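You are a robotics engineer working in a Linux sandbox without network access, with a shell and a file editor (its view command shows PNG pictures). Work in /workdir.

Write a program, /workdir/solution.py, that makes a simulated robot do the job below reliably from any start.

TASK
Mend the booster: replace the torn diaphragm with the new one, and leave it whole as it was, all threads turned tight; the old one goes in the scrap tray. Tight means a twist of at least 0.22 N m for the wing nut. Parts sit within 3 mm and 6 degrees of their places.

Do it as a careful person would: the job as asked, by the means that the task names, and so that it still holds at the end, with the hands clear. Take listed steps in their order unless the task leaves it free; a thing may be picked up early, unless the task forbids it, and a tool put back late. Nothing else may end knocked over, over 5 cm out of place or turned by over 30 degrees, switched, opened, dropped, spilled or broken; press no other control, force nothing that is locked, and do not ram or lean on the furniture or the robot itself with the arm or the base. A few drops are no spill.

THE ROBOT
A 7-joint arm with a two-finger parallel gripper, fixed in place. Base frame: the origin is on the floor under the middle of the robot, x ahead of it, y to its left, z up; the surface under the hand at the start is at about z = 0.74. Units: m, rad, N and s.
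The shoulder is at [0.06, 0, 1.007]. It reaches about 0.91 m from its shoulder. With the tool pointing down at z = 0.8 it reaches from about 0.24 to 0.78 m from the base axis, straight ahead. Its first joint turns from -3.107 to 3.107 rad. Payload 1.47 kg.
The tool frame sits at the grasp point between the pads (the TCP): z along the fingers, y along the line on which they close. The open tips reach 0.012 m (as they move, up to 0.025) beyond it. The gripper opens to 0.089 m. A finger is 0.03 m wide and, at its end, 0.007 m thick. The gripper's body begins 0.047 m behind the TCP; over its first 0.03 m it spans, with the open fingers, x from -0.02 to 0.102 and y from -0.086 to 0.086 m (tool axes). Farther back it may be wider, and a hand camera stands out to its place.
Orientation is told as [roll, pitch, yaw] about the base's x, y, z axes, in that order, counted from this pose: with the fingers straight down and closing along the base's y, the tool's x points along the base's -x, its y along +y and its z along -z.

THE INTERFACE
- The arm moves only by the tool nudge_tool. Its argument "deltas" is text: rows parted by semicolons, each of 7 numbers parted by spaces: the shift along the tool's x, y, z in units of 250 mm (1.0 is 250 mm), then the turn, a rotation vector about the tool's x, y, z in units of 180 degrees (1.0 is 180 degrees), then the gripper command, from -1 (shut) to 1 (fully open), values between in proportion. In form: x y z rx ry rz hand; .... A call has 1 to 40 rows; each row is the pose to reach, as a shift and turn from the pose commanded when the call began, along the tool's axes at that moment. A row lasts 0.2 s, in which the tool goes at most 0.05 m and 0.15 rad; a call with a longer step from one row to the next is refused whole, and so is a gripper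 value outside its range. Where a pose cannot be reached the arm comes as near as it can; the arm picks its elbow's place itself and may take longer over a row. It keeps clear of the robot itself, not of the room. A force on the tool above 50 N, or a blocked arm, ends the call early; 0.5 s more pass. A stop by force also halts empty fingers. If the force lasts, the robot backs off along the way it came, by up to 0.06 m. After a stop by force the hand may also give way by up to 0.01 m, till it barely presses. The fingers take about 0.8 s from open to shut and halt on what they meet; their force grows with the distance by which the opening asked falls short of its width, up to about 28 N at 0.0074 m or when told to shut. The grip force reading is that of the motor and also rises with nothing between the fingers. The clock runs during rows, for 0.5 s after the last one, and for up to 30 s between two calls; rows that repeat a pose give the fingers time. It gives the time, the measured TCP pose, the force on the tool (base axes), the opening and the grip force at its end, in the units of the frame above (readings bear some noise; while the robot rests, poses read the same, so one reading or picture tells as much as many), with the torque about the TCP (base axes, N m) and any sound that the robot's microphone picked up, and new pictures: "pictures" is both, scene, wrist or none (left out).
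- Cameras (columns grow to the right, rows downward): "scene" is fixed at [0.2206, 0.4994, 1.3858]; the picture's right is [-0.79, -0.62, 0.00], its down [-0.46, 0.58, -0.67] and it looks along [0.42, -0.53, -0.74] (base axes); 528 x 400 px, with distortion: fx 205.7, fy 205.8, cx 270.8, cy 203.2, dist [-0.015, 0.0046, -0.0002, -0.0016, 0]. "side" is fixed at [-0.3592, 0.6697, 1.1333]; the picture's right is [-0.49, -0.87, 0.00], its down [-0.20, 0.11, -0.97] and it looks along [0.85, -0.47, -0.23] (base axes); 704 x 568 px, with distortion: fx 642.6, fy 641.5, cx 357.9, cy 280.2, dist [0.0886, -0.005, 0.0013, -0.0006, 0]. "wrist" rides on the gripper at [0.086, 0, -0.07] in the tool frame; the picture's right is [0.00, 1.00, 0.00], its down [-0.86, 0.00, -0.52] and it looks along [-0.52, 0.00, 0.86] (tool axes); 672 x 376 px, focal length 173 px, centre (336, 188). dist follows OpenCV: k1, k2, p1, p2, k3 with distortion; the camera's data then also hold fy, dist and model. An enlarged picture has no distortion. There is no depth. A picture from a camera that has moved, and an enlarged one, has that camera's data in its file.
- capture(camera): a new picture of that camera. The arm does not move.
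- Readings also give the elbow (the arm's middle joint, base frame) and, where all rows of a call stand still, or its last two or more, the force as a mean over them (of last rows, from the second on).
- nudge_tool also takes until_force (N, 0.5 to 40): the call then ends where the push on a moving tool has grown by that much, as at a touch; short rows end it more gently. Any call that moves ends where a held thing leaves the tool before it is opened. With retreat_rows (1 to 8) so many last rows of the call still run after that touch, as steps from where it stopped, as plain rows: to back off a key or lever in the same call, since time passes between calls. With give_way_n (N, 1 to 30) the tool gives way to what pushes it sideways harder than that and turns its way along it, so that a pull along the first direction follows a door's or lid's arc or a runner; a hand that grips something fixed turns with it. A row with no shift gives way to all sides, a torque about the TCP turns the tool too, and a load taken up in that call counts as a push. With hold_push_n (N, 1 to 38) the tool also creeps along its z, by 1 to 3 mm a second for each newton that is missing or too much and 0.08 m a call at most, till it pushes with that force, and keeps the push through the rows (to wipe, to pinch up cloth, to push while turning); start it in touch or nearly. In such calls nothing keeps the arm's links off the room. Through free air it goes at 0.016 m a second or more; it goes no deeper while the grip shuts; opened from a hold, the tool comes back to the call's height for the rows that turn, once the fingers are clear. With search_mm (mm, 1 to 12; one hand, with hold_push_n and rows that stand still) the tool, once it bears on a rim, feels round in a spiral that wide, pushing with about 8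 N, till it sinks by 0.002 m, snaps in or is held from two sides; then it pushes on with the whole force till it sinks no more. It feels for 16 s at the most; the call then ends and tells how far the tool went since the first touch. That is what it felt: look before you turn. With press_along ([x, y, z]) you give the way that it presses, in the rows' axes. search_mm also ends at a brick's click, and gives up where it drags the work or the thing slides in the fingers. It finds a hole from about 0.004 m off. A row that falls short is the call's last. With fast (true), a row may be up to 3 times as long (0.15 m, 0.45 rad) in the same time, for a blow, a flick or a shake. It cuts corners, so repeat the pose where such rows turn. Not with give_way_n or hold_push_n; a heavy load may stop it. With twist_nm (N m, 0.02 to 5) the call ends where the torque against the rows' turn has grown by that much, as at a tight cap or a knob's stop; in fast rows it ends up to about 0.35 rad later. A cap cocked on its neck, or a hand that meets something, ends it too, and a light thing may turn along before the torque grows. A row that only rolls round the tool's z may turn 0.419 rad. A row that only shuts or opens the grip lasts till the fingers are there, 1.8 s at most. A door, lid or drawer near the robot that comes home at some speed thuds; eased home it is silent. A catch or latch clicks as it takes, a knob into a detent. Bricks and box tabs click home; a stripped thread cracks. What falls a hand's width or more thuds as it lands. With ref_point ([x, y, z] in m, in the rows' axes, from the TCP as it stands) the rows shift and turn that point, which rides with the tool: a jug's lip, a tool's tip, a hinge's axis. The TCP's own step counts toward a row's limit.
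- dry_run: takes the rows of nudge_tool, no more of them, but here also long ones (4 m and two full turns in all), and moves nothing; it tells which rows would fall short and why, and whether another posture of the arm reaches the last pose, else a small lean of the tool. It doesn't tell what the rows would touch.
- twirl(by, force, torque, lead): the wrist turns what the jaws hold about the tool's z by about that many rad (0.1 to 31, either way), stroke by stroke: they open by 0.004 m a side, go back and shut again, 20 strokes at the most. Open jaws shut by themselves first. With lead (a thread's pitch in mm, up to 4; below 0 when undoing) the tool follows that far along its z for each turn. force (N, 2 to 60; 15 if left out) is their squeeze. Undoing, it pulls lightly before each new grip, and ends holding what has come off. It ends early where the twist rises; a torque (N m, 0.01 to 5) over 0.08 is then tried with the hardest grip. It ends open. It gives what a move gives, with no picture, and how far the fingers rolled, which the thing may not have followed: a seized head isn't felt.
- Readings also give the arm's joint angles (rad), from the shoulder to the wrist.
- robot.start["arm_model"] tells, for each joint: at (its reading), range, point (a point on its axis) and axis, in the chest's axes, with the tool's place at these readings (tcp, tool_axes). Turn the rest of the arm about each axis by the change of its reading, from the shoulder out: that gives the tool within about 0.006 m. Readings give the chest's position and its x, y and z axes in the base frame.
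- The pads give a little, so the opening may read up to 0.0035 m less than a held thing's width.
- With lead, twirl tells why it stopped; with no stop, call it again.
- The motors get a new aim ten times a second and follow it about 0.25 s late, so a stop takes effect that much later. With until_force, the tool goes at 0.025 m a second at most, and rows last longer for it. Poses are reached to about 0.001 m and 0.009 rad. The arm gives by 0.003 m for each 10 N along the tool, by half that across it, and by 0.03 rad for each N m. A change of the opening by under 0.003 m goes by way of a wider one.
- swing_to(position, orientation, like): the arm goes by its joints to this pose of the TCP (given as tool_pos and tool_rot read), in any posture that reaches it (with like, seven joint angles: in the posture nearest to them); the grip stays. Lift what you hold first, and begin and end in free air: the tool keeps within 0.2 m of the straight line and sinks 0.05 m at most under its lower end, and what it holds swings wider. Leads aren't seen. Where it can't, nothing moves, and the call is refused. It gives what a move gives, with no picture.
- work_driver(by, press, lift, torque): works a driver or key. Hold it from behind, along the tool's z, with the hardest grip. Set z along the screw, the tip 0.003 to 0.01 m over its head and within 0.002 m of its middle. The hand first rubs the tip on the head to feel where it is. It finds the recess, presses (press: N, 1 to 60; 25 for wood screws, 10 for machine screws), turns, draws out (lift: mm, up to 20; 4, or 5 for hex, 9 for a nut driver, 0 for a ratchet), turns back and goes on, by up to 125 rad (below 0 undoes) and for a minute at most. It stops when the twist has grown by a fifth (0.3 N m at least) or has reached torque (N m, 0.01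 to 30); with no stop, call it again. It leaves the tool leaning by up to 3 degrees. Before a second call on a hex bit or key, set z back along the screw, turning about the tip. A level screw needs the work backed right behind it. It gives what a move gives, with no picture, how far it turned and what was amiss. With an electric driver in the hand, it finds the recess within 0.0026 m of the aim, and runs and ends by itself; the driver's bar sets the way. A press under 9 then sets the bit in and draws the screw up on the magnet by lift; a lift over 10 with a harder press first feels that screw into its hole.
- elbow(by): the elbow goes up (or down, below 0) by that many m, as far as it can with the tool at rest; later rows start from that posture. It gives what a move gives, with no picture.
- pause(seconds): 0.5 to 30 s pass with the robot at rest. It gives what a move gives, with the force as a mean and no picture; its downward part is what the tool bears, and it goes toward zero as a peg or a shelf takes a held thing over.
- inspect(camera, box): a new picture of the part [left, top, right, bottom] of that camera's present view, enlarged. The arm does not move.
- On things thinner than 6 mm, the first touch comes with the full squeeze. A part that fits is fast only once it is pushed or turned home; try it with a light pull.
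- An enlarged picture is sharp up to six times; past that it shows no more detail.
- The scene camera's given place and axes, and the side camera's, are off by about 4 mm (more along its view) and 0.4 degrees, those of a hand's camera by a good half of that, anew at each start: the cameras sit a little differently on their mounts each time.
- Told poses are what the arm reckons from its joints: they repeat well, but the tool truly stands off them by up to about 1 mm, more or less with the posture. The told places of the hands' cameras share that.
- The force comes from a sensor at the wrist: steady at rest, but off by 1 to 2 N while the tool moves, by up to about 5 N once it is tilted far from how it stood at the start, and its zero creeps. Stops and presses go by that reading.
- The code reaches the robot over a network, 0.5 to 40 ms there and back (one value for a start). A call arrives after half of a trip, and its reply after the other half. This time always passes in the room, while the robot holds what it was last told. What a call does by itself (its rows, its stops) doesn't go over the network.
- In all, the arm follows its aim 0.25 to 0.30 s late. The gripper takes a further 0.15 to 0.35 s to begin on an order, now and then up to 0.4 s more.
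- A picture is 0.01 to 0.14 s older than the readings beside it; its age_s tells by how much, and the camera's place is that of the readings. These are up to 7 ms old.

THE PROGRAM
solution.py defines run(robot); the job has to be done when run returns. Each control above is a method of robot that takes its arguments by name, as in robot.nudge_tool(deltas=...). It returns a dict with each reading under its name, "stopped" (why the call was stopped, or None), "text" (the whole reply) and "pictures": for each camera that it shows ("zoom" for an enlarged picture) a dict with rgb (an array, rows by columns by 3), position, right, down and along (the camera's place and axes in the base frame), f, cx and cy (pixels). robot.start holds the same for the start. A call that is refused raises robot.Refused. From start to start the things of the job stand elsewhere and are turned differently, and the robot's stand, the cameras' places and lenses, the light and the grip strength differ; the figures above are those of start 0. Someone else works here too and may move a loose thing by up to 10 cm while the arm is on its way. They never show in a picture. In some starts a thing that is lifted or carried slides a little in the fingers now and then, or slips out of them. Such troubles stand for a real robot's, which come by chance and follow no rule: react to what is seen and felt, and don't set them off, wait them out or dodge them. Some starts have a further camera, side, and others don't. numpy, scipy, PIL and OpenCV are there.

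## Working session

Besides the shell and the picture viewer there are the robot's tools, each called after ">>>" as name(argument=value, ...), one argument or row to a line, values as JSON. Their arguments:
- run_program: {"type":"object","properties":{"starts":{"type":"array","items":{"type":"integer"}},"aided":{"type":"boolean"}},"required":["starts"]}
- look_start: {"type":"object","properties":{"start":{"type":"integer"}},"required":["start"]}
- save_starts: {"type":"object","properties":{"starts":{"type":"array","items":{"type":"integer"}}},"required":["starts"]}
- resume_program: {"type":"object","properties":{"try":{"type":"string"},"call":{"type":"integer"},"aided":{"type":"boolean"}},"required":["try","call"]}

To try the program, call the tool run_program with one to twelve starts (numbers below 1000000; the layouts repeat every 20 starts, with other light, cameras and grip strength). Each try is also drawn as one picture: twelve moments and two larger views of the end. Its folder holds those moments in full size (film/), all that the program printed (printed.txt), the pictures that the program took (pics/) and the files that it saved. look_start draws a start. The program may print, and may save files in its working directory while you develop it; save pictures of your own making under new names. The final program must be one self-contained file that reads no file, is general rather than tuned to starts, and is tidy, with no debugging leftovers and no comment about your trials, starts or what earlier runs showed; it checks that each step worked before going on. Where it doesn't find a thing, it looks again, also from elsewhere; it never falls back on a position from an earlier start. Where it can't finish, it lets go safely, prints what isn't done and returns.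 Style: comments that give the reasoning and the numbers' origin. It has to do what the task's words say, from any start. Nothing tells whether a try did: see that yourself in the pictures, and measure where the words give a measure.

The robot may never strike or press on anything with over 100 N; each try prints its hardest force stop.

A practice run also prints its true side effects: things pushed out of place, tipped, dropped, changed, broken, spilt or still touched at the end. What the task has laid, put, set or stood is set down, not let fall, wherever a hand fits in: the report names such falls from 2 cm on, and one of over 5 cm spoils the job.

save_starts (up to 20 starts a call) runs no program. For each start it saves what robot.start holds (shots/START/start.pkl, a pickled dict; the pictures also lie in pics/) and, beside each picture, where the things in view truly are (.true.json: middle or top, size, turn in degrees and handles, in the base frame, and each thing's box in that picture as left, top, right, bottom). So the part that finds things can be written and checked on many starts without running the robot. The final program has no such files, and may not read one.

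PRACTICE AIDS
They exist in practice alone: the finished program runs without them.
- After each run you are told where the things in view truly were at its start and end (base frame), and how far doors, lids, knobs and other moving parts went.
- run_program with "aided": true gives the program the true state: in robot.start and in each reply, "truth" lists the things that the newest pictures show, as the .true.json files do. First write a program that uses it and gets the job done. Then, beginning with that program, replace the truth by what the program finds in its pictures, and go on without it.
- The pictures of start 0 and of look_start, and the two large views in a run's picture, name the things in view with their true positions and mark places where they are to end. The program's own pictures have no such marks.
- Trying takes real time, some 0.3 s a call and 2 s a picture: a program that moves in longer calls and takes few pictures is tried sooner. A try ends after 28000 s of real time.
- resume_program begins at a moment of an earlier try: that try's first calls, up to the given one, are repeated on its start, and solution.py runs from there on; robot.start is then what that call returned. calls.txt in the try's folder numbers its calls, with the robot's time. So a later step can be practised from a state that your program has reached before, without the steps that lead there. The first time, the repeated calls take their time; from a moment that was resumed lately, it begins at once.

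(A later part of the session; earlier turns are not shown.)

```bash
cd /workdir && cat src/a_geometry.py src/b_models.py
```

```text
"""Mend the booster: replace its torn diaphragm with the new one.

The pump is a stack on two studs: diaphragm, valve plate, head, clamp bar and two wing nuts.
The robot takes the stack apart, sets the parts on bare places of the bench, lays the torn
diaphragm in the tray, builds the stack up again with the new one, and tightens the nuts.

Things are found with the hand camera alone, by fitting the outlines of simple solids to its
pictures. Each part is looked at before it is gripped, again in the fingers before it is put
down, and once more afterwards. Every last approach is made on guard, by force. A step that
fails raises Trouble; the hand then lets go safely and the step starts anew with a fresh look.
"""

import contextlib
import copy
import functools
import itertools

import cv2
import numpy as np
from scipy.spatial import ConvexHull
from scipy.spatial.transform import Rotation

MM = 0.001
DEG = np.pi / 180


# --------------------------------------------------------------------------------------
# Poses are 4 x 4 matrices.
# --------------------------------------------------------------------------------------

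def pose(x=0.0, y=0.0, z=0.0, yaw=0.0):
    c, s = np.cos(yaw), np.sin(yaw)
    return np.array([[c, -s, 0, x], [s, c, 0, y], [0, 0, 1, z], [0, 0, 0, 1.0]])


def step(six):
    """The pose of a shift and a rotation vector; many of them give many poses."""
    six = np.asarray(six, float)
    out = np.zeros(six.shape[:-1] + (4, 4))
    out[..., :3, :3] = Rotation.from_rotvec(six[..., 3:]).as_matrix()
    out[..., :3, 3] = six[..., :3]
    out[..., 3, 3] = 1
    return out


def unstep(T):
    return np.r_[T[:3, 3], Rotation.from_matrix(T[:3, :3]).as_rotvec()]


def inv(T):
    return np.linalg.inv(T)


def apply(T, points):
    return np.asarray(points) @ T[:3, :3].T + T[:3, 3]


def raised(T, by):
    return pose(z=by) @ T


def at_height(T, z):
    return raised(T, z - T[2, 3])


def yaw_of(T):
    return np.arctan2(T[1, 0], T[0, 0])


def tilt_of(T):
    return np.arccos(np.clip(T[2, 2], -1, 1))


def level(T):
    """The upright pose nearest to T."""
    return pose(*T[:3, 3], np.arctan2(T[1, 0] - T[0, 1], T[0, 0] + T[1, 1]))


def leaning(angle):
    """A turn about y; above 0 it lifts the hand's camera."""
    return step([0, 0, 0, 0, angle, 0])


def gap(A, B):
    """How far apart two poses are, seen from above."""
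    return float(np.hypot(*(A[:2, 3] - B[:2, 3])))


def apart(poses, least=0.08):
    """Those of the poses that do not lie near an earlier one."""
    given = []
    for T in poses:
        if all(gap(T, other) > least for other in given):
            given.append(T)
            yield T


def wrap(angle, period=2 * np.pi):
    return (angle + period / 2) % period - period / 2


def grid(*axes):
    return np.stack(np.meshgrid(*axes, indexing="ij"), -1).reshape(-1, len(axes))


def span(half, pitch):
    n = int(round(half / pitch))
    return np.arange(-n, n + 1) * pitch


# --------------------------------------------------------------------------------------
# Shapes serve both to fit outlines to pictures and to keep the hand clear of things.
# --------------------------------------------------------------------------------------

def ring(r, z, x=0.0, y=0.0):
    n = 4 * int(np.clip(r, 4, 12))
    a = np.arange(n) * 2 * np.pi / n
    return np.c_[x + r * np.cos(a), y + r * np.sin(a), np.full(n, float(z))]


def lathe(*profile, x=0.0, y=0.0):
    """A round solid from its (radius, height) pairs."""
    return np.vstack([ring(r, z, x, y) for r, z in profile])


def block(xs, ys, zs):
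    return grid(xs, ys, zs).astype(float)


def rounded(half_x, half_y, r, z):
    """The outline of a rectangle with round corners."""
    a = np.radians([q + k for q in (0, 90, 180, 270) for k in (1, 22, 45, 68, 89)])
    x, y = np.cos(a), np.sin(a)
    return np.c_[np.sign(x) * (half_x - r) + r * x, np.sign(y) * (half_y - r) + r * y, np.full(len(a), float(z))]


def both(*clouds):
    """Each cloud of points, and the same half a turn round."""
    return [c * s for c in clouds for s in ([1, 1, 1], [-1, -1, 1])]


class Shape:
    """Convex solids (point clouds) with closed lines and coloured spots on them, all given in mm.

    contrast: how much brighter its "light" spots are than its "dark" ones. paint: its colour, if it has but one."""

    def __init__(self, solids, lines=(), tints=None, contrast=1.0, paint=None, pitch=1.5):
        self.solids, self.lines, self.contrast, self.paint = list(solids), list(lines), contrast, paint
        self.tints = {name: np.asarray(spots, float) for name, spots in (tints or {}).items()}
        self.corners = np.vstack(self.solids) * MM
        self.radius = np.hypot(*self.corners[:, :2].T).max()
        self.planes, edges = [], []
        for cloud in self.solids:
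            hull = ConvexHull(cloud)
            normals = hull.equations[:, :3]
            self.planes.append(np.unique(np.round(hull.equations * [1, 1, 1, MM], 7), axis=0))
            for i, k in itertools.product(range(len(normals)), range(3)):
                j = hull.neighbors[i, k]
                if j > i and normals[i] @ normals[j] < 0.9999:
                    edges.append((*cloud[np.delete(hull.simplices[i], k)], normals[i], normals[j]))
        for line in self.lines:
            edges += [(a, b, np.zeros(3), np.zeros(3)) for a, b in zip(line, np.roll(line, 1, 0))]
        rows = []
        for a, b, left, right in edges:
            length = np.linalg.norm(b - a)
            n = max(1, int(round(length / pitch)))
            rows += [np.r_[(a + (b - a) * (k + 0.5) / n) * MM, (b - a) / n * MM, left, right] for k in range(n)]
        rows = np.array(rows)
        # An edge shows only where no other solid lies against it or covers it.
        at, out = rows[:, :3], 0.3 * MM
        beside = [at + out * (a - 0.3 * b) for a, b in ((rows[:, 6:9], rows[:, 9:]), (rows[:, 9:], rows[:, 6:9]))]
        covered = np.minimum(*map(self.distance, beside)) < -0.01 * MM
        rows = rows[~covered & (self.distance(at) > -0.2 * MM)]
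        self.points, self.runs, self.left, self.right = np.split(rows, 4, axis=1)

    def seen_from(self, T):
        """The same shape in other axes, in which its pose is T."""
        moved, turn = copy.copy(self), T[:3, :3].T
        moved.corners, moved.points = apply(T, self.corners), apply(T, self.points)
        moved.runs, moved.left, moved.right = self.runs @ turn, self.left @ turn, self.right @ turn
        moved.planes = [p @ inv(T) for p in self.planes]
        moved.tints = {name: apply(T, spots * MM) / MM for name, spots in self.tints.items()}
        return moved

    def lowest(self, T):
        return (self.corners @ T[2, :3]).min() + T[2, 3]

    def footing(self, T):
        """The upright pose right under the middle of the shape at T."""
        corners = apply(T, self.corners)
        return pose(*(corners.min(0) + corners.max(0))[:2] / 2, self.lowest(T))

    def toppled(self, T):
        """Where the shape comes to lie when it tips from T onto its underside."""
        corners = apply(T, self.corners)
        pivot = corners[corners[:, 2].argmin()]
        return pose(*pivot, yaw_of(level(T))) @ pose(*-apply(inv(T), pivot)[:2])

    def distance(self, points):
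        """A lower bound of the distance from each point to the shape; below 0 inside."""
        return np.min([(points @ p[:, :3].T + p[:, 3]).max(1) for p in self.planes], axis=0)

    def hides(self, points, eye, skin=0.15 * MM):
        """Which points the shape, less a thin skin, hides from the eye."""
        hidden = np.zeros(len(points), bool)
        for p in self.planes:
            start = points @ p[:, :3].T + p[:, 3] + skin
            rate = (eye - points) @ p[:, :3].T + 1e-12
            cross = -start / rate
            enter = np.where(rate < 0, cross, 0).max(1).clip(0, None)
            leave = np.where(rate > 0, cross, 1).min(1).clip(None, 1)
            hidden |= enter < leave
        return hidden

    def outline(self, eye):
        """Which edge points show from the eye: silhouettes, folds of over 35 degrees, and lines."""
        ray = eye - self.points
        left, right = (ray * self.left).sum(1), (ray * self.right).sum(1)
        fold = (self.left * self.right).sum(1) < np.cos(35 * DEG)
        shown = np.flatnonzero((left * right < 0) | (fold & (left >= 0) & (right >= 0)))
        return shown[~self.hides(self.points[shown], eye)]
# --------------------------------------------------------------------------------------
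# The things and the hand. Sizes (mm) were measured by fitting outlines to close pictures
# taken from several sides. Each thing's origin is the middle of its underside, and its
# x runs along the line of the studs.
# --------------------------------------------------------------------------------------

STUD = 36          # the studs stand this far to either side of the pump's axis
STUD_TOP = 158.8
PISTONS = np.array([(13 * np.cos(a), 13 * np.sin(a)) for a in np.radians([90, 210, 330])])


def lugs(low, high):
    return both(lathe((8.5, low), (8.5, high), x=STUD), block((22, STUD), (-7, 7), (low, high)))


def barb(*profile):
    return lathe(*profile)[:, [0, 2, 1]] + [0, 0, 9.7]


def diaphragm(colour, contrast):
    on, between = np.c_[PISTONS, [18] * 3], np.c_[-1.3 * PISTONS, [18] * 3]
    return Shape([lathe((26, 6.4), (26, 16.6), (25, 17.5), (23, 18)), lathe((16, 0), (16, 6.4))],
                 [ring(6.55, 18, x, y) for x, y in PISTONS], {colour: on, "light": on, "dark": between}, contrast)


def joined(*placed, **looks):
    """One shape from (shape, x, z) triples."""
    return Shape([solid + [x, 0, z] for shape, x, z in placed for solid in shape.solids],
                 [line + [x, 0, z] for shape, x, z in placed for line in shape.lines], **looks)


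BODY = Shape([block((-69.8, 69.8), (-54.8, 54.8), (0, 5.7)), lathe((28.5, 5.7), (28.5, 78.5))]
             + both(*(lathe((7.2, 5.7), (7.2, 7.7), x=57, y=y) for y in (-42, 42)),
                    block((26, 44.7), (-9, 9), (62.8, 75)),
                    lathe((3, 75), (3, STUD_TOP - 1.3), (2, STUD_TOP), x=STUD)),
             [ring(17.1, 78.5)], pitch=2.5)

NEW_DIAPHRAGM = diaphragm("white", contrast=1.0)     # white pistons on black
OLD_DIAPHRAGM = diaphragm("ochre", contrast=0.15)    # ochre pistons on brown

VALVES = [(x, y, 14) for x in (-13, 13) for y in (-9, 9)]
PLATE = Shape([lathe((26, 0), (26, 14))] + lugs(3, 11),
              both(ring(3.65, 11, STUD)) + [ring(r, 14) for r in (5.55, 22.1, 23.6)]
              + [ring(5.55, z, x, y) for x, y, z in VALVES], tints={"red": VALVES})

HEAD = Shape([lathe((26, 0), (26, 15.7), (23.5, 18.2), (19, 20.9), (14, 22)), lathe((14, 16), (14, 31.8))]
             + lugs(0.6, 8.6) + both(barb((7.6, 22), (7.6, 33.5)), barb((5.7, 33.5), (5.7, 39), (4.3, 46))),
             both(ring(3.65, 8.6, STUD)),
             tints={"red": [(0, y, 12) for y in (31, 36, 41)], "blue": [(0, -y, 12) for y in (31, 36, 41)]})

BAR = Shape([block((-46.9, 46.9), (-9.9, 9.9), (0, 10))], both(ring(3.85, 10, STUD)))

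WING = np.array([(x, y, z) for y in (-1.8, 1.8)
                 for x, z in ((6, 2), (11, 3), (18, 12), (17.4, 20.3), (13.4, 21.3), (6.8, 11.4))])
NUT = Shape([lathe((7.55, 0), (7.55, 10.3), (6.95, 11.4))] + both(WING), [ring(3.4, 11.4)], pitch=1.0)

# Of the smooth tray only the silhouette shows; its walls matter to the fingers alone.
TRAY = Shape(both(block((-64, 64), (47.5, 50.5), (0, 24)), block((62.5, 66), (-49, 49), (0, 24)))
             + [block((-63, 63), (-48, 48), (0, 4))], pitch=3)
TRAY_OUTLINE = Shape([np.vstack([rounded(66.5 - inset, 51 - inset, 12.5 - inset, z)
                                 for inset, z in ((2, 0), (0, 21), (0.6, 22.5), (1.8, 23.3), (3, 23.5))])],
                     pitch=3, tints={"red": np.c_[grid((-48, 0, 48), (-34, 34)), [12] * 6]}, paint="red")
TRAY_FLOOR = 4 * MM

# Heights of the parts' undersides over the bench when the pump is whole.
SEATS = {"diaphragm": 72, "plate": 90, "head": 104, "bar": 136, "nut": 146}
WHOLE_PUMP = joined((BODY, 0, 0), (OLD_DIAPHRAGM, 0, SEATS["diaphragm"]), (PLATE, 0, SEATS["plate"]),
                    (HEAD, 0, SEATS["head"]), (BAR, 0, SEATS["bar"]), pitch=2.5,
                    tints={"blue": [(x, y, 6) for x in (-62, -40, 40, 62) for y in (-28, 28)]
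                           + [(x, y, 6) for x in (-30, 0, 30) for y in (-47, 47)]})

# The hand's frame is the tool's, turned upright: z points up, the jaws close along y, and
# the camera stands out on the -x side.
FLIP = np.diag([-1.0, 1, -1, 1])
OPEN = 0.0888


def tip_reach(opening):
    """How far the fingertips reach beyond the TCP; the fingers swing on links of 55 mm."""
    def swing(width):
        return np.sqrt(0.055 ** 2 - (width / 2 - 0.0089) ** 2)
    return 0.012 + swing(opening) - swing(OPEN)


@functools.lru_cache(None)
def hand_shape(opening_mm, whole):
    """The fingers and the palm, which hide things from the camera; if whole, also the rest of the hand."""
    y, tip, share = opening_mm / 2, -tip_reach(opening_mm * MM) / MM, opening_mm * MM / OPEN
    link = np.vstack([block((-14, 14), (y + 3, y + 19), (tip + 38, tip + 52)),
                      block((-14, 14), (52 + 34 * share,), (37 + 28 * share,)), block((-14, 14), (12, 50), (70,))])
    solids = both(block((-15.5, 15.5), (y, y + 6.5), (tip, tip + 40)),
                  block((-10, 10), (y + 6, y + 14), (tip + 9, tip + 45)), link)
    solids.append(np.vstack([block((-22, 22), (-51, 51), (45,)), block((-37, 37), (-51, 51), (150,))]))
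    if whole:
        solids += [block((33, 56), (-25, 25), (80, 116)), block((-110, -75), (-13, 13), (63, 96)),
                   block((-85, -37), (-13, 13), (88, 125)), lathe((45, 150), (45, 295))]
    return Shape(solids, pitch=6)


OPEN_HAND = hand_shape(round(OPEN / MM), True)
```

```bash
cd /workdir && cat src/d_arm.py
```

```text
# --------------------------------------------------------------------------------------
# The arm.
# --------------------------------------------------------------------------------------

class Trouble(Exception):
    """A step did not work."""


class Short(Trouble):
    """The arm fell short of a pose."""


class Arm:
    """Moves the hand. Rows count from the pose last commanded, so that pose is kept, as aim."""

    SHIFT, TURN, ROLL = 0.04, 0.14, 0.40    # per row, a little under the interface's limits
    TOUCH = 6.0                             # N; the reading is off by up to 2 N in motion
    WRIST_ROOM = 2.6                        # of the last joint's 3.05 rad; wrist_at errs by up to 0.4

    def __init__(self, robot):
        self.robot = robot
        self.note(robot.start)
        self.aim, self.grip = self.pose, OPEN
        self.load = None    # the opening at which a part is being held
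        model = robot.start["arm_model"]
        _, shoulder, _, elbow, _, wrist, last = np.array(model["point"])
        self.shoulder = shoulder @ np.array(robot.start["chest axes"]) + robot.start["chest position"]
        self.length = np.linalg.norm(elbow - shoulder) + np.linalg.norm(wrist - elbow)
        flange = -np.array(model["axis"][6])
        self.wrist_up = abs((wrist - model["tcp"]) @ flange)
        self.wrist_back = np.linalg.norm(np.cross(wrist - last, flange))

    def note(self, reply):
        self.pose = pose(*reply["tool_pos"])
        self.pose[:3, :3] = Rotation.from_euler("xyz", reply["tool_rot"]).as_matrix()
        self.force = np.array(reply.get("mean force") or reply["force"])
        self.twist, self.opening = reply["wrist_torque"][2], reply["opening"]
        self.wrist, self.elbow = reply["joint angles"][6], np.array(reply["elbow"])

    def bearing(self, T):
        return np.arctan2(*(T[:2, 3] - self.shoulder[:2])[::-1])

    def wrist_at(self, T):
        """About where the last joint stands at this pose: at 0 the camera points away from the shoulder."""
        return wrap(self.bearing(T) - yaw_of(level(T)) - np.pi)

    def reaches(self, T):
        flange = apply(T, [0, 0, self.wrist_up]) - self.shoulder
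        out = np.linalg.norm(np.cross(flange, T[:3, 2]))
        return (out > 0.22 and np.hypot(out - self.wrist_back, flange @ T[:3, 2]) < self.length - 2 * MM
                and abs(self.wrist_at(T)) < self.WRIST_ROOM)

    def raise_elbow(self):
        """From move to move the elbow drifts to one side, and would end up jammed against the robot's body."""
        if abs(apply(inv(pose(*self.shoulder, self.bearing(self.pose))), self.elbow)[1]) > 0.09:
            self.note(self.robot.elbow(by=0.3))

    def send(self, rows, **options):
        """Run rows of (pose, opening) in one call; True if nothing stopped it."""
        start, lines, before = self.aim, [], np.zeros(3)
        for T, opening in rows:
            six = unstep(inv(start @ FLIP) @ T @ FLIP)
            angle = np.linalg.norm(six[3:])
            if angle > 2 and six[3:] @ before < 0:    # at half a turn, keep to the way round taken so far
                six[3:] *= 1 - 2 * np.pi / angle
            before = six[3:]
            lines.append(" ".join("%.6f" % v for v in (*six[:3] / 0.25, *six[3:] / np.pi, 2 * opening / OPEN - 1)))
        reply = self.robot.nudge_tool(deltas=";".join(lines), **options)
        self.note(reply)
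        self.aim, self.grip = rows[-1]
        if reply["stopped"]:
            # A guarded move is straight up or down, and its aim stays on that line.
            self.aim = at_height(start, self.pose[2, 3]) if "row's line" in reply["stopped"] else self.pose
        if self.load and self.opening < self.load - 4 * MM:
            self.load = None
            raise Trouble("the part slipped out of the fingers")
        if "out of reach" in reply["text"]:
            self.aim = self.pose
            raise Short("the arm does not reach that far")
        return not reply["stopped"]

    def follow(self, poses, pace=SHIFT, rest=0, **options):
        """Go through the poses in rows of at most pace (m); True if nothing stopped the hand."""
        rows, last = [], self.aim
        for T, longest in zip(poses, np.broadcast_to(pace, len(poses))):
            six = unstep(inv(last) @ T)
            n = int(max(np.linalg.norm(six[:3]) / longest, np.linalg.norm(six[3:]) / self.TURN) + 0.999) or 1
            rows += [(last @ step(six * k / n), self.grip) for k in range(1, n + 1)]
            last = T
        # A row's rotation vector is ambiguous from half a turn on, and 21 rows turn by less than that.
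        most = 38 if "until_force" in options else 21
        calls = [rows[k:k + most] for k in range(0, len(rows), most)]
        calls[-1] = calls[-1] + rows[-1:] * rest
        return all(self.send(call, **options) for call in calls)

    def move(self, *poses):
        """Go through the poses in free air."""
        if not self.follow(poses, rest=1):
            raise Trouble("the hand met something on its way")
        # In free air the hand comes within 1.5 mm of its aim; a larger miss means that the aim was misjudged.
        miss = unstep(inv(self.aim) @ self.pose)
        if np.linalg.norm(miss[:3]) > 2.2 * MM or np.linalg.norm(miss[3:]) > 0.015:
            self.aim = self.pose

    def settle(self, target):
        """Reach a pose as well as the joints allow: they stick, and then move by about 1 mm."""
        self.move(target)
        for _ in range(2):
            miss = unstep(inv(self.pose) @ target)
            if np.linalg.norm(miss[:2]) < 0.7 * MM and np.linalg.norm(miss[3:]) < 0.008:
                break
            self.move(self.aim @ step(0.7 * miss))

    def line(self, target, count=12):
        """Even steps from the aim to the target, turning the way for which the wrist has room."""
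        here = self.wrist + wrap(self.wrist_at(self.aim) - self.wrist)
        turn = wrap(self.bearing(target) - self.bearing(self.aim)) - (self.wrist_at(target) - here)
        lean = unstep(pose(yaw=-turn) @ target @ inv(self.aim)) * [0, 0, 0, 1, 1, 1]
        poses = []
        for share in np.arange(1, count + 1) / count:
            poses.append(pose(yaw=share * turn) @ step(share * lean) @ self.aim)
            poses[-1][:3, 3] = (1 - share) * self.aim[:3, 3] + share * target[:3, 3]
        return poses

    def glide(self, z, force=TOUCH):
        """Go straight up or down to a height, on guard; True if the way was free."""
        return self.follow([at_height(self.aim, z)], pace=5 * MM, until_force=force)

    def touch_down(self, z, beyond=9 * MM):
        """Go down to where a touch is due at height z, the last of it slowly; True if something was touched."""
        near = min(z + 3 * MM, self.aim[2, 3])
        return not self.follow([at_height(self.aim, near), at_height(self.aim, z - beyond)],
                               pace=[4 * MM, 1 * MM], until_force=self.TOUCH)

    def feel_in(self):
        """Have the robot feel for the hole that the held part has just missed; True if the part sank in."""
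        down = (self.aim @ FLIP)[:3, :3].T @ [0, 0, -1]
        if not self.send([(self.aim, self.grip)] * 30, hold_push_n=8, search_mm=3.5, press_along=down.tolist()):
            return True
        self.aim = self.pose
        self.move(raised(self.aim, 8 * MM))
        return False

    def slide(self, shift):
        """Move sideways, slowly, bearing lightly on what is under the fingertips."""
        down = (self.aim @ FLIP)[:3, :3].T @ [0, 0, -1]
        rows = [(pose(*shift * share) @ self.aim, self.grip) for share in np.linspace(-0.2, 1, 38).clip(0, 1)]
        self.send(rows, hold_push_n=5, press_along=down.tolist())
        self.aim = self.pose

        """Open or shut the fingers; such a row lasts till they are there."""
        if opening > 0:
            self.load = None
        if abs(opening - self.grip) > 0.5 * MM:
            self.send([(self.aim, min(opening, OPEN))] * 3)

    def rolls(self, start, angle, rise, opening):
        """Rows that turn the hand about its own axis (above 0: anticlockwise from above) as it rises."""
        n = int(abs(angle) / self.ROLL) + 1
        return [(raised(start @ pose(yaw=angle * k / n), rise * k / n), opening) for k in range(1, n + 1)]
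```

```bash
cd /workdir && cat src/c_vision.py
```

```text
# --------------------------------------------------------------------------------------
# Vision: outlines of the shapes, fitted to the edges in the hand camera's pictures.
# --------------------------------------------------------------------------------------

DARK = 20.0        # grey levels added before taking ratios, so that grain in the dark counts little
FAINT = 0.03       # a change of brightness per pixel that is as likely wood grain as an edge
GRAIN = 0.05       # the same for the coarse search, per width of its blur
FINE = 0.6 * MM    # how closely the shapes match the things
ROUGH = 10 * MM    # the same where only the paint is followed, which fades on a thing's dark side
# From logarithms of red, green and blue to 0 (not that colour) .. 1. The bench has r - g up to 0.2.
# Old pistons have r - b of 0.32 or more, new ones of 0.12 or less.
TINTS = {"red": lambda r, g, b: (r - g - 0.3) / 0.2, "blue": lambda r, g, b: (b - r - 0.05) / 0.2,
         "ochre": lambda r, g, b: (r - b - 0.18) / 0.1, "white": lambda r, g, b: (b - r + 0.28) / 0.1}


def score(found):
    """Of a pose and how well it fits, the latter."""
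    return found[1]


def sample(image, pixels):
    """The image at rows of pixel places; nought outside it."""
    pixels = np.ascontiguousarray(pixels, np.float32)
    parts = np.array_split(pixels, len(pixels) // 30000 + 1)
    return np.concatenate([cv2.remap(image, part, None, cv2.INTER_LINEAR) for part in parts])


def in_sight(points, eye, blockers):
    """Which points no blocker, a shape with its pose, hides from the eye."""
    seen = np.ones(len(points), bool)
    for shape, T in blockers:
        back = inv(T)
        seen[seen] = ~shape.hides(apply(back, points[seen]), apply(back, eye), skin=-0.3 * MM)
    return seen


class View:
    """One picture of the hand camera, white-balanced, with the hand's pose at the time."""

    def __init__(self, picture, hand, opening, mount, white):
        self.smooth = cv2.GaussianBlur((picture["rgb"] / white).astype(np.float32), (0, 0), 0.9)
        self.f, self.centre = picture["f"], np.array([picture["cx"], picture["cy"]])
        self.hand, self.camera = hand, hand @ mount
        self.fingers = (hand_shape(round(opening / MM), False), hand)

    def image_for(self, shape):
        """The picture; for a thing of one colour only where that colour is, which leaves out folds and shadows."""
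        if shape.paint is None:
            return self.smooth
        tint = TINTS[shape.paint](*np.log(self.smooth + 5).transpose(2, 0, 1))
        return cv2.merge([100 + 100 * np.clip(tint, 0, 1)] * 3)

    def pixels(self, points):
        """Where points, given in the camera's axes, lie in the picture."""
        return self.centre + self.f * points[..., :2] / np.maximum(points[..., 2:], 1e-3)

    def project(self, points):
        return self.pixels(apply(inv(self.camera), points))

    def inside(self, pixels, margin=2):
        return ((pixels >= margin) & (pixels < np.array(self.smooth.shape[1::-1]) - 1 - margin)).all(-1)

    def free_sight(self, points, blockers=()):
        """Which points of the room lie in the picture with neither the hand nor a blocker before them."""
        seen = self.inside(self.project(points))
        seen[seen] = in_sight(points[seen], self.camera[:3, 3], (self.fingers, *blockers))
        return seen

    def outline(self, shape, T, blockers=()):
        shown = shape.outline(apply(inv(T), self.camera[:3, 3]))
        return shown[self.free_sight(apply(T, shape.points[shown]), blockers)]

    def share_seen(self, shape, T, blockers):
        return len(self.outline(shape, T, blockers)) / max(len(shape.outline(apply(inv(T), self.camera[:3, 3]))), 1)

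    def edges_near(self, shape, shown, to_camera, reach):
        """Look across each outline point for the likeliest edge within reach (m).

        Gives the normals, the places found, each point's share of the outline's length,
        how clear its edge is (0 to 1), and the size of a pixel (m)."""
        points = apply(to_camera, shape.points[shown])
        at = self.pixels(points)
        run = self.pixels(apply(to_camera, shape.points[shown] + shape.runs[shown])) - at
        length = np.linalg.norm(run, axis=1) + 1e-9
        along = run / length[:, None]
        normal = along[:, ::-1] * [1, -1]
        pixel = np.median(points[:, 2]) / self.f
        wide = max(reach / pixel, 1.5)
        offsets = span(wide + 1.5, 0.5)
        line = at[:, None] + offsets[:, None] * normal[:, None]
        image = self.image_for(shape)
        profile = np.mean([sample(image, line + k * along[:, None]) for k in (-1.5, 0, 1.5)], axis=0)
        slope = np.linalg.norm(profile[:, 2:] - profile[:, :-2], axis=2)
        contrast = slope / (profile[:, 1:-1].mean(2) + DARK)
        before, here, after = slope[:, :-2], slope[:, 1:-1], slope[:, 2:]
        clear = contrast[:, 1:-1] ** 2 / (contrast[:, 1:-1] ** 2 + FAINT ** 2) * ((here >= before) & (here > after))
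        best = (clear * np.exp(-0.5 * (offsets[2:-2] / (0.7 * wide)) ** 2)).argmax(1)
        a, b, c, clear = (v[np.arange(len(best)), best] for v in (before, here, after, clear))
        offset = offsets[2:-2][best] + np.clip(0.25 * (a - c) / np.minimum(a - 2 * b + c, -1e-6), -0.25, 0.25)
        return normal, at + offset[:, None] * normal, length / length.sum(), clear, pixel

    def directions(self, shape, blur):
        """Each pixel's edge direction as a doubled-angle vector: long at a clear edge, short in clutter."""
        light = np.log(cv2.GaussianBlur(self.image_for(shape), (0, 0), 0.4 * blur) + DARK)
        gx, gy = (cv2.Sobel(light, cv2.CV_32F, *order) * blur / 8 for order in ((1, 0), (0, 1)))
        xx, yy, xy = (cv2.GaussianBlur(v.sum(2), (0, 0), 0.7 * blur) for v in (gx * gx, gy * gy, gx * gy))
        return np.dstack([yy - xx, -2 * xy]) / (xx + yy + GRAIN ** 2)[..., None]

    def tint_match(self, shape, poses):
        """How well (0 to 1) the picture has the shape's colours where each pose puts them."""
        to_camera = (inv(self.camera) @ poses).astype(np.float32)
        match, light = np.ones(len(poses)), {}
        for name, spots in shape.tints.items():
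            at = self.pixels(spots * MM @ to_camera[:, :3, :3].transpose(0, 2, 1) + to_camera[:, None, :3, 3])
            r, g, b = np.log(sample(self.smooth, at) + 5).transpose(2, 0, 1)
            if name in TINTS:
                match = np.minimum(match, np.clip(TINTS[name](r, g, b), 0, 1).mean(1))
            else:
                light[name] = np.median(g, axis=1)
                match *= self.inside(at).all(1)
        if light:
            match = np.minimum(match, np.clip((light["light"] - light["dark"]) / shape.contrast, 0, 1))
        return match

    def scan(self, shape, poses, pitch, blockers=None):
        """Score (-1 to 1) poses that lie about pitch (m) apart by how well the outline runs along edges.

        With blockers, even an empty list, what they and the fingers hide is left out."""
        to_camera = (inv(self.camera) @ poses).astype(np.float32)
        field = self.directions(shape, max(0.6 * pitch * self.f / np.median(to_camera[:, 2, 3]), 1.0))
        # Poses that are seen from about the same side share one outline.
        eyes = -np.einsum("nji,nj->ni", to_camera[:, :3, :3], to_camera[:, :3, 3])
        sides = np.round(4 * eyes / np.linalg.norm(eyes, axis=1, keepdims=True)) @ [1, 9, 81]
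        scores = np.full(len(poses), -1.0)
        for side in np.unique(sides):
            group = np.flatnonzero(sides == side)
            typical = group[np.linalg.norm(eyes[group] - eyes[group].mean(0), axis=1).argmin()]
            shown = shape.outline(eyes[typical]) if blockers is None else self.outline(shape, poses[typical], blockers)
            if len(shown) < 12:
                continue
            length = np.cumsum(np.linalg.norm(shape.runs[shown], axis=1))
            shown = shown[np.searchsorted(length, np.linspace(0, length[-1], 122)[1:-1])]
            points, runs = shape.points[shown].astype(np.float32), shape.runs[shown].astype(np.float32)
            for chunk in np.array_split(group, len(group) // 2000 + 1):
                turn = to_camera[chunk, :3, :3].transpose(0, 2, 1)
                p, t = points @ turn + to_camera[chunk, None, :3, 3], runs @ turn
                dx, dy = (t[..., k] * p[..., 2] - p[..., k] * t[..., 2] for k in (0, 1))
                found = sample(field, self.pixels(p))
                scores[chunk] = ((found[..., 0] * (dx * dx - dy * dy) + found[..., 1] * 2 * dx * dy)
                                 / (dx * dx + dy * dy + 1e-20)).mean(1)
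        return scores

    def candidates(self, shape, poses, pitch, count):
        """The likeliest few of many poses, each at a place of its own."""
        poses = poses[self.inside(self.project(poses[:, :3, 3]))]
        match = self.tint_match(shape, poses) if len(poses) else np.zeros(0)
        poses, match = poses[match > 0.3], match[match > 0.3]
        if not len(poses):
            return []
        return peaks(poses, self.scan(shape, poses, pitch) + 0.3 * match, count, 4 * pitch)

    def locate(self, shape, T, slack, blockers=(), tries=4):
        """The shape's pose within slack of T (along and about its own axes), and how well (0 to 1) it fits."""
        slack = np.array(slack, float)
        lever = np.r_[1, 1, 1, [0.6 * shape.radius] * 3]
        left, guesses = slack * lever, [T]
        for pitch in np.array([3.2, 1.6, 0.8]) * MM:
            if left.max() > 2.5 * pitch or pitch < MM:
                steps = step(grid(*(span(half, pitch) for half in left)) / lever)
                poses = np.concatenate([guess @ steps for guess in guesses])
                scores = self.scan(shape, poses, pitch, blockers) + 0.2 * self.tint_match(shape, poses)
                guesses = peaks(poses, scores + 1, tries, 2.5 * pitch, lever[3])
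                left = np.minimum(left, 1.5 * pitch)

        def refined(guess):
            U, support, _ = fit(shape, [self], guess, np.minimum(slack, 2 * MM / lever), 1.2 * MM, blockers)
            return U, support * min(1.0, 0.3 + 2 * self.tint_match(shape, U[None])[0])

        # The coarse score is blunt along the line of sight, so the fine fit has the last word.
        expected, found = refined(T), max(map(refined, guesses), key=score, default=(T, 0))
        return found if found[1] > expected[1] + 0.02 else expected


def peaks(poses, scores, count, apart, lever=0.0):
    """The best-scoring few poses that lie well apart; a turn counts as its arc at the lever's end."""
    best, scores = [], scores.copy()
    while len(best) < count and scores.max() > 0:
        best.append(poses[scores.argmax()])
        change = (poses - best[-1])[:, :3] * [0.7 * lever, 0.7 * lever, 0.7 * lever, 1]
        scores[np.linalg.norm(change, axis=(1, 2)) < apart] = 0
    return best


def fit(shape, views, T, slack, reach, blockers=(), mount_slack=(0,) * 6):
    """Move T till the shape's outline lies on the edges of all views.

    slack says how far T may be off along and about its own axes (0: not at all), reach
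    how far off an edge may lie at first. With mount_slack the camera's mount is fitted too.
    Gives the pose, the share of the outline that has an edge, and the mount's correction."""
    slack = np.r_[slack, mount_slack]
    free = np.flatnonzero(slack)
    x = np.zeros(12)

    def to_camera(view, x):
        return inv(view.camera @ step(x[6:])) @ T @ step(x[:6])

    support = 0.0
    for radius in [ROUGH] * 4 if shape.paint else np.r_[np.geomspace(reach, FINE, 4), FINE]:
        found = []
        for view in views:
            shown = view.outline(shape, view.camera @ to_camera(view, x), blockers)
            if len(shown) >= 12:
                found.append((view, shape.points[shown], *view.edges_near(shape, shown, to_camera(view, x), radius)))
        if not found:
            return T, 0.0, np.eye(4)

        def misses(x):
            return np.concatenate([((view.pixels(apply(to_camera(view, x), points)) - edge) * normal).sum(1) * pixel
                                   for view, points, normal, edge, _, _, pixel in found])

        share = np.concatenate([f[4] * f[5] for f in found])
        pixel = np.concatenate([np.full(len(f[1]), f[6]) for f in found])
        scatter = np.maximum(0.3 * radius, 0.5 * pixel)
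        for _ in range(3):
            miss = misses(x)
            slopes = np.stack([(misses(x + 1e-5 * np.eye(12)[k]) - miss) / 1e-5 for k in free], 1)
            # Neighbouring points err alike, so an outline counts as some 40 measures.
            weight = 40 * share / scatter ** 2 / (1 + (miss / scatter) ** 2) ** 2
            prior = slack[free] ** -2.0
            x[free] -= np.linalg.solve(slopes.T @ (slopes * weight[:, None]) + np.diag(prior),
                                       slopes.T @ (weight * miss) + prior * x[free])
        support = float(share @ np.exp(-0.5 * (misses(x) / (1.5 * scatter)) ** 2)) / len(found)
    return T @ step(x[:6]), support, step(x[6:])
```

```bash
cd /workdir && sed -n 1,300p src/e_bench.py
```

```text
# --------------------------------------------------------------------------------------
# What stands where.
# --------------------------------------------------------------------------------------

SURE = 0.4       # in a close picture, more of a thing's outline than this lies on edges
CERTAIN = 0.6    # and no chance likeness gets as much as this
AGREED = 0.5     # nor, on the bench, as much as this in two pictures at once


class Lie:
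    """A way to rest on the bench, given by where "up" then is in the thing's axes (degrees)."""

    def __init__(self, thing, tilt=0, azimuth=0):
        turn = leaning(-tilt * DEG) @ pose(yaw=-azimuth * DEG)
        self.pose = inv(thing.look.footing(turn)) @ turn if tilt else turn
        self.period = 2 * np.pi if tilt % 180 else thing.period
        self.look = thing.look.seen_from(self.pose)
        if tilt:
            self.look.tints = {}


class Thing:
    """period: the turn after which it looks the same. width, tips: how wide it is where it is
    gripped, across its y, and how high over its underside the fingertips then end (mm).
    askew: other turns (degrees) and shifts along the pads (mm) of that grip, for tight corners.
    falls: its other stable lies. handles: where it can be gripped then, as a point (mm) and an axis."""

    def __init__(self, name, shape, period, width=0, tips=0, askew=(), falls=(), handles=(), look=None):
        self.name, self.shape, self.look, self.period = name, shape, look or shape, period
        self.width, self.tips, self.askew, self.handles = width * MM, tips * MM, askew, handles
        self.lies = [Lie(self)] + [Lie(self, *fall) for fall in falls]
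        self.pose = None
        self.seat = None    # its place on the pump

    def grasp(self, turn=0.0, shift=0.0):
        """The hand's pose in the thing's axes."""
        return pose(0, 0, self.tips + tip_reach(self.width), turn) @ pose(shift)

    def fallen(self):
        return tilt_of(self.pose) > 35 * DEG

    def on_pump(self):
        return self.seat is not None and gap(self.pose, self.seat) < 6 * MM and not self.fallen()

    def seated(self):
        """Whether it sits in its place, well within the task's 3 mm and 6 degrees."""
        return np.linalg.norm((self.pose - self.seat)[:3, 3]) < 2.8 * MM and tilt_of(self.pose) < 4 * DEG


class Bench:
    """A map of the bench round the pump: where bare wood was seen, and where something else."""

    CELL, COLUMNS, ROWS = 6 * MM, 151, 111
    SLOPE = 1.4          # the leaflet behind the pump rises by this much in 1
    HALF_WIDTH = 0.40    # this far to either side of the pump the map is good

    def __init__(self, pump, shoulder):
        self.origin = pump @ pose(-self.CELL * (self.COLUMNS // 2), -self.CELL * (self.ROWS // 2))
        self.cells = apply(self.origin, grid(range(self.ROWS), range(self.COLUMNS), [0])[:, [1, 0, 2]] * self.CELL)
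        self.near = np.linalg.norm(self.cells - pump[:3, 3], axis=1) < 0.2
        self.ahead = int(np.sign(apply(inv(pump), shoulder)[1]))    # the way along the pump's y to the robot
        self.front = self.ahead * apply(inv(pump), self.cells)[:, 1] > 0.1
        self.looks, self.oddness = np.zeros((2, len(self.cells)))
        self.bare, self.taken = np.zeros((2, len(self.cells)), bool)
        self.top = np.ones(len(self.cells), bool)
        self.wood = None    # the logarithm of its blue over its red

    def note(self, view, blockers):
        far = np.linalg.norm(self.cells - view.camera[:3, 3], axis=1)
        seen = far < 0.55
        seen[seen] = view.free_sight(self.cells[seen], blockers)
        if (seen & self.near).sum() < 300:
            return
        # Most of what lies near the pump is bench. Its hue, unlike its brightness, outlasts shadows.
        hue = np.diff(np.log(sample(view.smooth, view.project(self.cells)[:, None])[:, 0] + 5), axis=1)
        wood = np.median(hue[seen & self.near], axis=0)
        # Grey things have an oddness of 2. The grain's streaks differ most in their share of blue.
        oddness = (np.abs(hue / wood - 1) * [2, 1]).max(1).clip(0, 2.5)
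        weight, self.wood = seen / far ** 2, wood.sum()
        self.looks, self.oddness = self.looks + weight, self.oddness + weight * oddness
        odd = self.as_image(self.oddness > 1.1 * self.looks)
        self.bare = (self.looks > 0) & (cv2.morphologyEx(odd, cv2.MORPH_OPEN, np.ones((3, 3))).ravel() == 0)
        # The floor can have the wood's hue. It begins with the first row that is not mostly bare.
        broken = self.as_image(self.bare).sum(1) < 0.7 * self.as_image(self.looks > 0).sum(1)
        floor = np.maximum.accumulate((self.as_image(self.front) * broken[:, None])[::self.ahead])[::self.ahead]
        self.bare &= floor.ravel() == 0
        # Holes in the bare wood as small as the pump's foot belong to the bench's top.
        framed = np.pad(self.as_image(self.bare), 14)
        self.top = cv2.morphologyEx(framed, cv2.MORPH_CLOSE, np.ones((27, 27)))[14:-14, 14:-14].ravel() > 0
        # Only what is wide can be tall, and what shows on the robot's side is the floor beyond the edge.
        self.taken = (cv2.morphologyEx(odd, cv2.MORPH_OPEN, np.ones((5, 5))).ravel() > 0) & ~self.front

    def grey(self, view, points):
        """Which points look grey, as all parts but the torn diaphragm do.

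        In the logarithm of blue over red, they are 0.15 to 0.3 above the wood, and the pump's foot is 0.5."""
        r, _, b = np.log(sample(view.smooth, view.project(points)[:, None])[:, 0] + 5).T
        return np.abs(b - r - self.wood - 0.25) < 0.14

    def patches(self, view, blockers):
        """The cells of each grey patch that has newly appeared on the bench or on the pump's foot."""
        above = self.cells + [0, 0, 7 * MM]
        clutter = cv2.dilate(self.as_image((self.looks > 0) & ~self.bare | ~self.top), np.ones((5, 5))).ravel()
        new = (clutter == 0) & self.grey(view, above)
        new[new] = view.free_sight(above[new], blockers)
        # What is narrower than two cells is a gap between planks or the rim of a known thing.
        count, labels = cv2.connectedComponents(cv2.erode(self.as_image(new), np.ones((2, 2))))
        middles = self.cells - apply(self.origin, [self.CELL / 2, self.CELL / 2, 0]) + self.origin[:3, 3]
        return [middles[labels.ravel() == k] for k in range(1, count)]

    def as_image(self, mask):
        return mask.reshape(self.ROWS, self.COLUMNS).astype(np.uint8)

    def read(self, image, points):
        return sample(image, apply(inv(self.origin), points)[:, None, :2] / self.CELL)[:, 0]

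    def depth_in(self, mask, points):
        """How far inside the marked cells each point lies, seen from above."""
        return self.read(cv2.distanceTransform(self.as_image(mask), cv2.DIST_L2, 3) * self.CELL, points)

    def covers(self, points):
        return self.read(self.as_image(self.top), points) > 0

    def headroom(self, points, things):
        """How far the points stay from unknown things, which are taken to rise toward the back as the leaflet does."""
        unknown = self.taken.copy()
        for thing in things:
            unknown &= np.hypot(*(self.cells - thing.pose[:3, 3])[:, :2].T) > thing.shape.radius + 15 * MM
        from_front = self.as_image(unknown)[::-self.ahead]
        behind_foot = (np.cumsum(from_front, axis=0) * from_front * self.CELL)[::-self.ahead]
        depth = self.read(cv2.dilate(behind_foot.astype(np.float32), np.ones((1, 5))), points)
        height = np.maximum(points[:, 2] - self.origin[2, 3], 0)
        return (height / self.SLOPE - depth + self.depth_in(~unknown, points)).min()

    def side_room(self, points):
        """How far the points stay from the sides of the work place, beyond which tall things may stand."""
        return self.HALF_WIDTH - np.abs(apply(inv(self.origin), points)[:, 0] - self.CELL * (self.COLUMNS // 2)).max()


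def distance(shape, T, other, U):
    """About how far apart two shapes are; below 0 where they overlap."""
    apart = gap(T, U) - sum(np.hypot(*(V[:2, :3] @ s.corners.T)).max() for s, V in ((shape, T), (other, U)))
    if apart > 0.03:
        return apart
    return min(other.distance(apply(inv(U) @ T, shape.points)).min(),
               shape.distance(apply(inv(T) @ U, other.points)).min())


class Scene:
    """Finds things with the hand camera, and takes the hand among them."""

    def __init__(self, robot):
        self.robot, self.arm = robot, Arm(robot)
        self.picture = robot.start["pictures"]["wrist"]
        camera = pose(*self.picture["position"])
        axes = np.array([self.picture[k] for k in ("right", "down", "along")]).T
        camera[:3, :3] = Rotation.from_matrix(axes).as_matrix()
        self.mount = inv(self.arm.pose) @ camera
        # The gripper's grey body fills the bottom of every picture and tells the colour cast.
        grey = np.median(self.picture["rgb"][335:370, 230:440], axis=(0, 1))
        self.white = grey / grey.mean()

        # The fingertips end about 2 mm over whatever the part rests on, or over the head's dome.
        self.body = Thing("pump", BODY, np.pi)
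        self.tray = Thing("scrap tray", TRAY, np.pi, look=TRAY_OUTLINE)
        x, y, z = np.eye(3)
        disc = dict(askew=grid(range(0, 180, 15), (-9, 9)), falls=[(180, 0), (90, 0)], handles=[((0, 0, 12), z)])
        self.old = Thing("torn diaphragm", OLD_DIAPHRAGM, 120 * DEG, 52, 9, **disc)
        self.new = Thing("new diaphragm", NEW_DIAPHRAGM, 120 * DEG, 52, 9, **disc)
        self.plate = Thing("valve plate", PLATE, np.pi, 52, 2, grid((-40, -20, 20, 40), [0]),
                           [(180, 0), (90, 70), (90, 110)], [((0, 0, 7), z)])
        self.head = Thing("pump head", HEAD, 2 * np.pi, 28, 24, grid((30, 60, 90, 120, 150), [0]),
                          [(180, 0), (132, 42), (132, 138)], [((0, 37, 9.7), y), ((0, -37, 9.7), y), ((0, 0, 27), z)])
        self.bar = Thing("clamp bar", BAR, np.pi, 20, 2, grid([0], (-36, -18, 18, 36)), [(90, 90)],
                         [(point, x) for point in grid((0, -25, 25), (-10, 10), [5])])
        self.nuts = [Thing(name + " wing nut", NUT, np.pi, 14.4, 2.5, grid((-35, -18, 18, 35), [0]),
                           [(180, 0), (92, 72), (92, 108), (116, 90)], [((0, 0, 16), z), ((0, 0, 5), z)])
                     for name in ("first", "second")]
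        self.holed = [self.plate, self.head, self.bar]    # these go onto both studs
        self.things = [self.body, self.tray, self.old, self.new, *self.holed, *self.nuts]
        self.held = None       # the thing in the hand
        self.in_hand = None    # its pose in the hand's axes
        self.bench = None
        self.setbacks = 0      # how often the present step has failed

    # ---- moving ----

    def standing(self, *but):
        return [t for t in self.things if t.pose is not None and t is not self.held and t not in but]

    def level_of(self, height_mm=0):
        return self.body.pose[2, 3] + height_mm * MM

    def clearance(self, hand, opening, *but):
        """How far the hand, coming straight down to this pose, stays from everything but those things."""
        shape, others = hand_shape(round(opening / MM), True), self.standing(*but)
        points = apply(hand, shape.points)
        return min(self.bench.headroom(points, self.standing()), self.bench.side_room(points),
                   *(distance(shape, raised(hand, up), t.shape, t.pose) for t in others for up in (0, 0.03, 0.06)))

    def hang(self, hand):
        """How far the fingertips or the held part reach below the TCP."""
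        points = hand_shape(0, False).corners
        if self.held:
            points = np.vstack([points, apply(self.in_hand, self.held.shape.corners)])
        return -(points @ hand[2, :3]).min()

    def aloft(self, hand):
        """The pose, raised if need be to where the hand is free to move about.

        That is 15 mm over the nuts near the pump, and lower where knuckles and camera clear it."""
        free = np.interp(gap(hand, self.body.pose), [0.125, 0.21], [183, 60])
        hand = at_height(hand, max(hand[2, 3], self.level_of(free) + self.hang(hand)))
        if self.bench is None:
            return hand
        room = self.bench.headroom(apply(hand, OPEN_HAND.points), self.standing())
        return raised(hand, max(15 * MM - room, 0) * Bench.SLOPE)

    def travel(self, target, opening=None):
        """Go up, across and down, each in a call of its own lest the lagging arm cut the corners."""
        arm = self.arm
        if gap(arm.aim, target) > 12 * MM or np.linalg.norm(unstep(inv(arm.aim) @ target)[3:]) > 0.2:
            if self.aloft(arm.aim)[2, 3] > arm.aim[2, 3] + MM:
                arm.move(self.aloft(arm.aim))
            if opening is not None:
                arm.grip = opening
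            arm.raise_elbow()
            arm.move(*map(self.aloft, arm.line(self.aloft(target))))
            arm.raise_elbow()
        if opening is not None:
            arm.set_grip(opening)
        if np.abs(arm.aim - target).max() > 0.2 * MM:
            arm.move(target)

    def upright_over(self, hand):
        """The upright pose in free air over this one, drawn in a little if it lies past the end of the arm's reach."""
        inward = np.r_[self.arm.shoulder[:2] - hand[:2, 3], 0]
        poses = (self.aloft(pose(*share * inward) @ level(hand)) for share in np.arange(0, 0.2, 0.02))
        return next(filter(self.arm.reaches, poses), self.aloft(level(hand)))

    def lean_over(self, hand, opening=None):
        """Go over a leaning pose. The hand travels upright, which keeps its camera high."""
        self.travel(self.upright_over(hand), opening)
        self.arm.move(self.aloft(hand))

    def can_lean(self, hand):
        return all(map(self.arm.reaches, (hand, self.aloft(hand)))) and self.arm.reaches(self.upright_over(hand))

    def come_up(self):
        """Go straight up till the hand is free to move about, and stand it upright there."""
        self.arm.move(self.aloft(self.arm.aim))
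        if tilt_of(self.arm.aim) > 10 * DEG:
            self.arm.move(self.upright_over(self.arm.aim))

    def handy_yaws(self, place):
        """The two yaws at which the jaws close across the line of the studs, the easier for the wrist first."""
        yaws = yaw_of(self.body.pose) + np.array([0, np.pi])
        return sorted(yaws, key=lambda yaw: abs(self.arm.wrist_at(pose(*place[:3], yaw))))

    # ---- seeing ----

    def view(self, picture):
        return View(picture, self.arm.pose, self.arm.opening, self.mount, self.white)

    def wide_view(self):
        return self.view(self.robot.capture(camera="wrist")["pictures"]["wrist"])

    def close_view(self, shape, T, margin):
        """An enlarged picture of a shape and what lies within margin of it."""
        points = apply(T, shape.corners[:, None] + margin * np.vstack([np.eye(3), -np.eye(3)])).reshape(-1, 3)
        points = apply(inv(self.arm.pose @ self.mount), points)
        at = self.picture["f"] * points[:, :2] / np.maximum(points[:, 2:], 0.01)
        at += [self.picture["cx"], self.picture["cy"]]
        size = np.array(self.picture["rgb"].shape[1::-1])
        low, high = np.clip([at.min(0), at.max(0)], 0, size)
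        half = size * np.clip(((high - low) / size).max(), 0.2, 1) / 2    # enlarged five times at most
        middle = np.clip((low + high) / 2, half, size - half)
        box = [int(v) for v in np.r_[middle - half, middle + half]]
        return self.view(self.robot.inspect(camera="wrist", box=box)["pictures"]["zoom"])

    def blockers(self, *but):
        placed = [(t.shape, t.pose) for t in self.standing(*but)]
        if self.held and self.held not in but:
            placed.append((self.held.shape, self.arm.pose @ self.in_hand))
        return placed

    def around(self, thing, T):
        """The things that may hide this one at T."""
        return [(shape, U) for shape, U in self.blockers(thing) if gap(T, U) < 0.16]

    def measure(self, thing, T, slack, least=SURE):
        """Look from here for the thing within slack of T; if it is there, note its pose."""
        view = self.close_view(thing.shape, T, max(slack[:3]) + 3 * MM)
        T, support = view.locate(thing.look, T, slack, self.around(thing, T))
        if support > least:
            thing.pose = T
        return support > least

    def hover(self, place, yaws):
        """Take the fingertips, or what they hold, to a place in free air, at the first yaw that will do."""
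```

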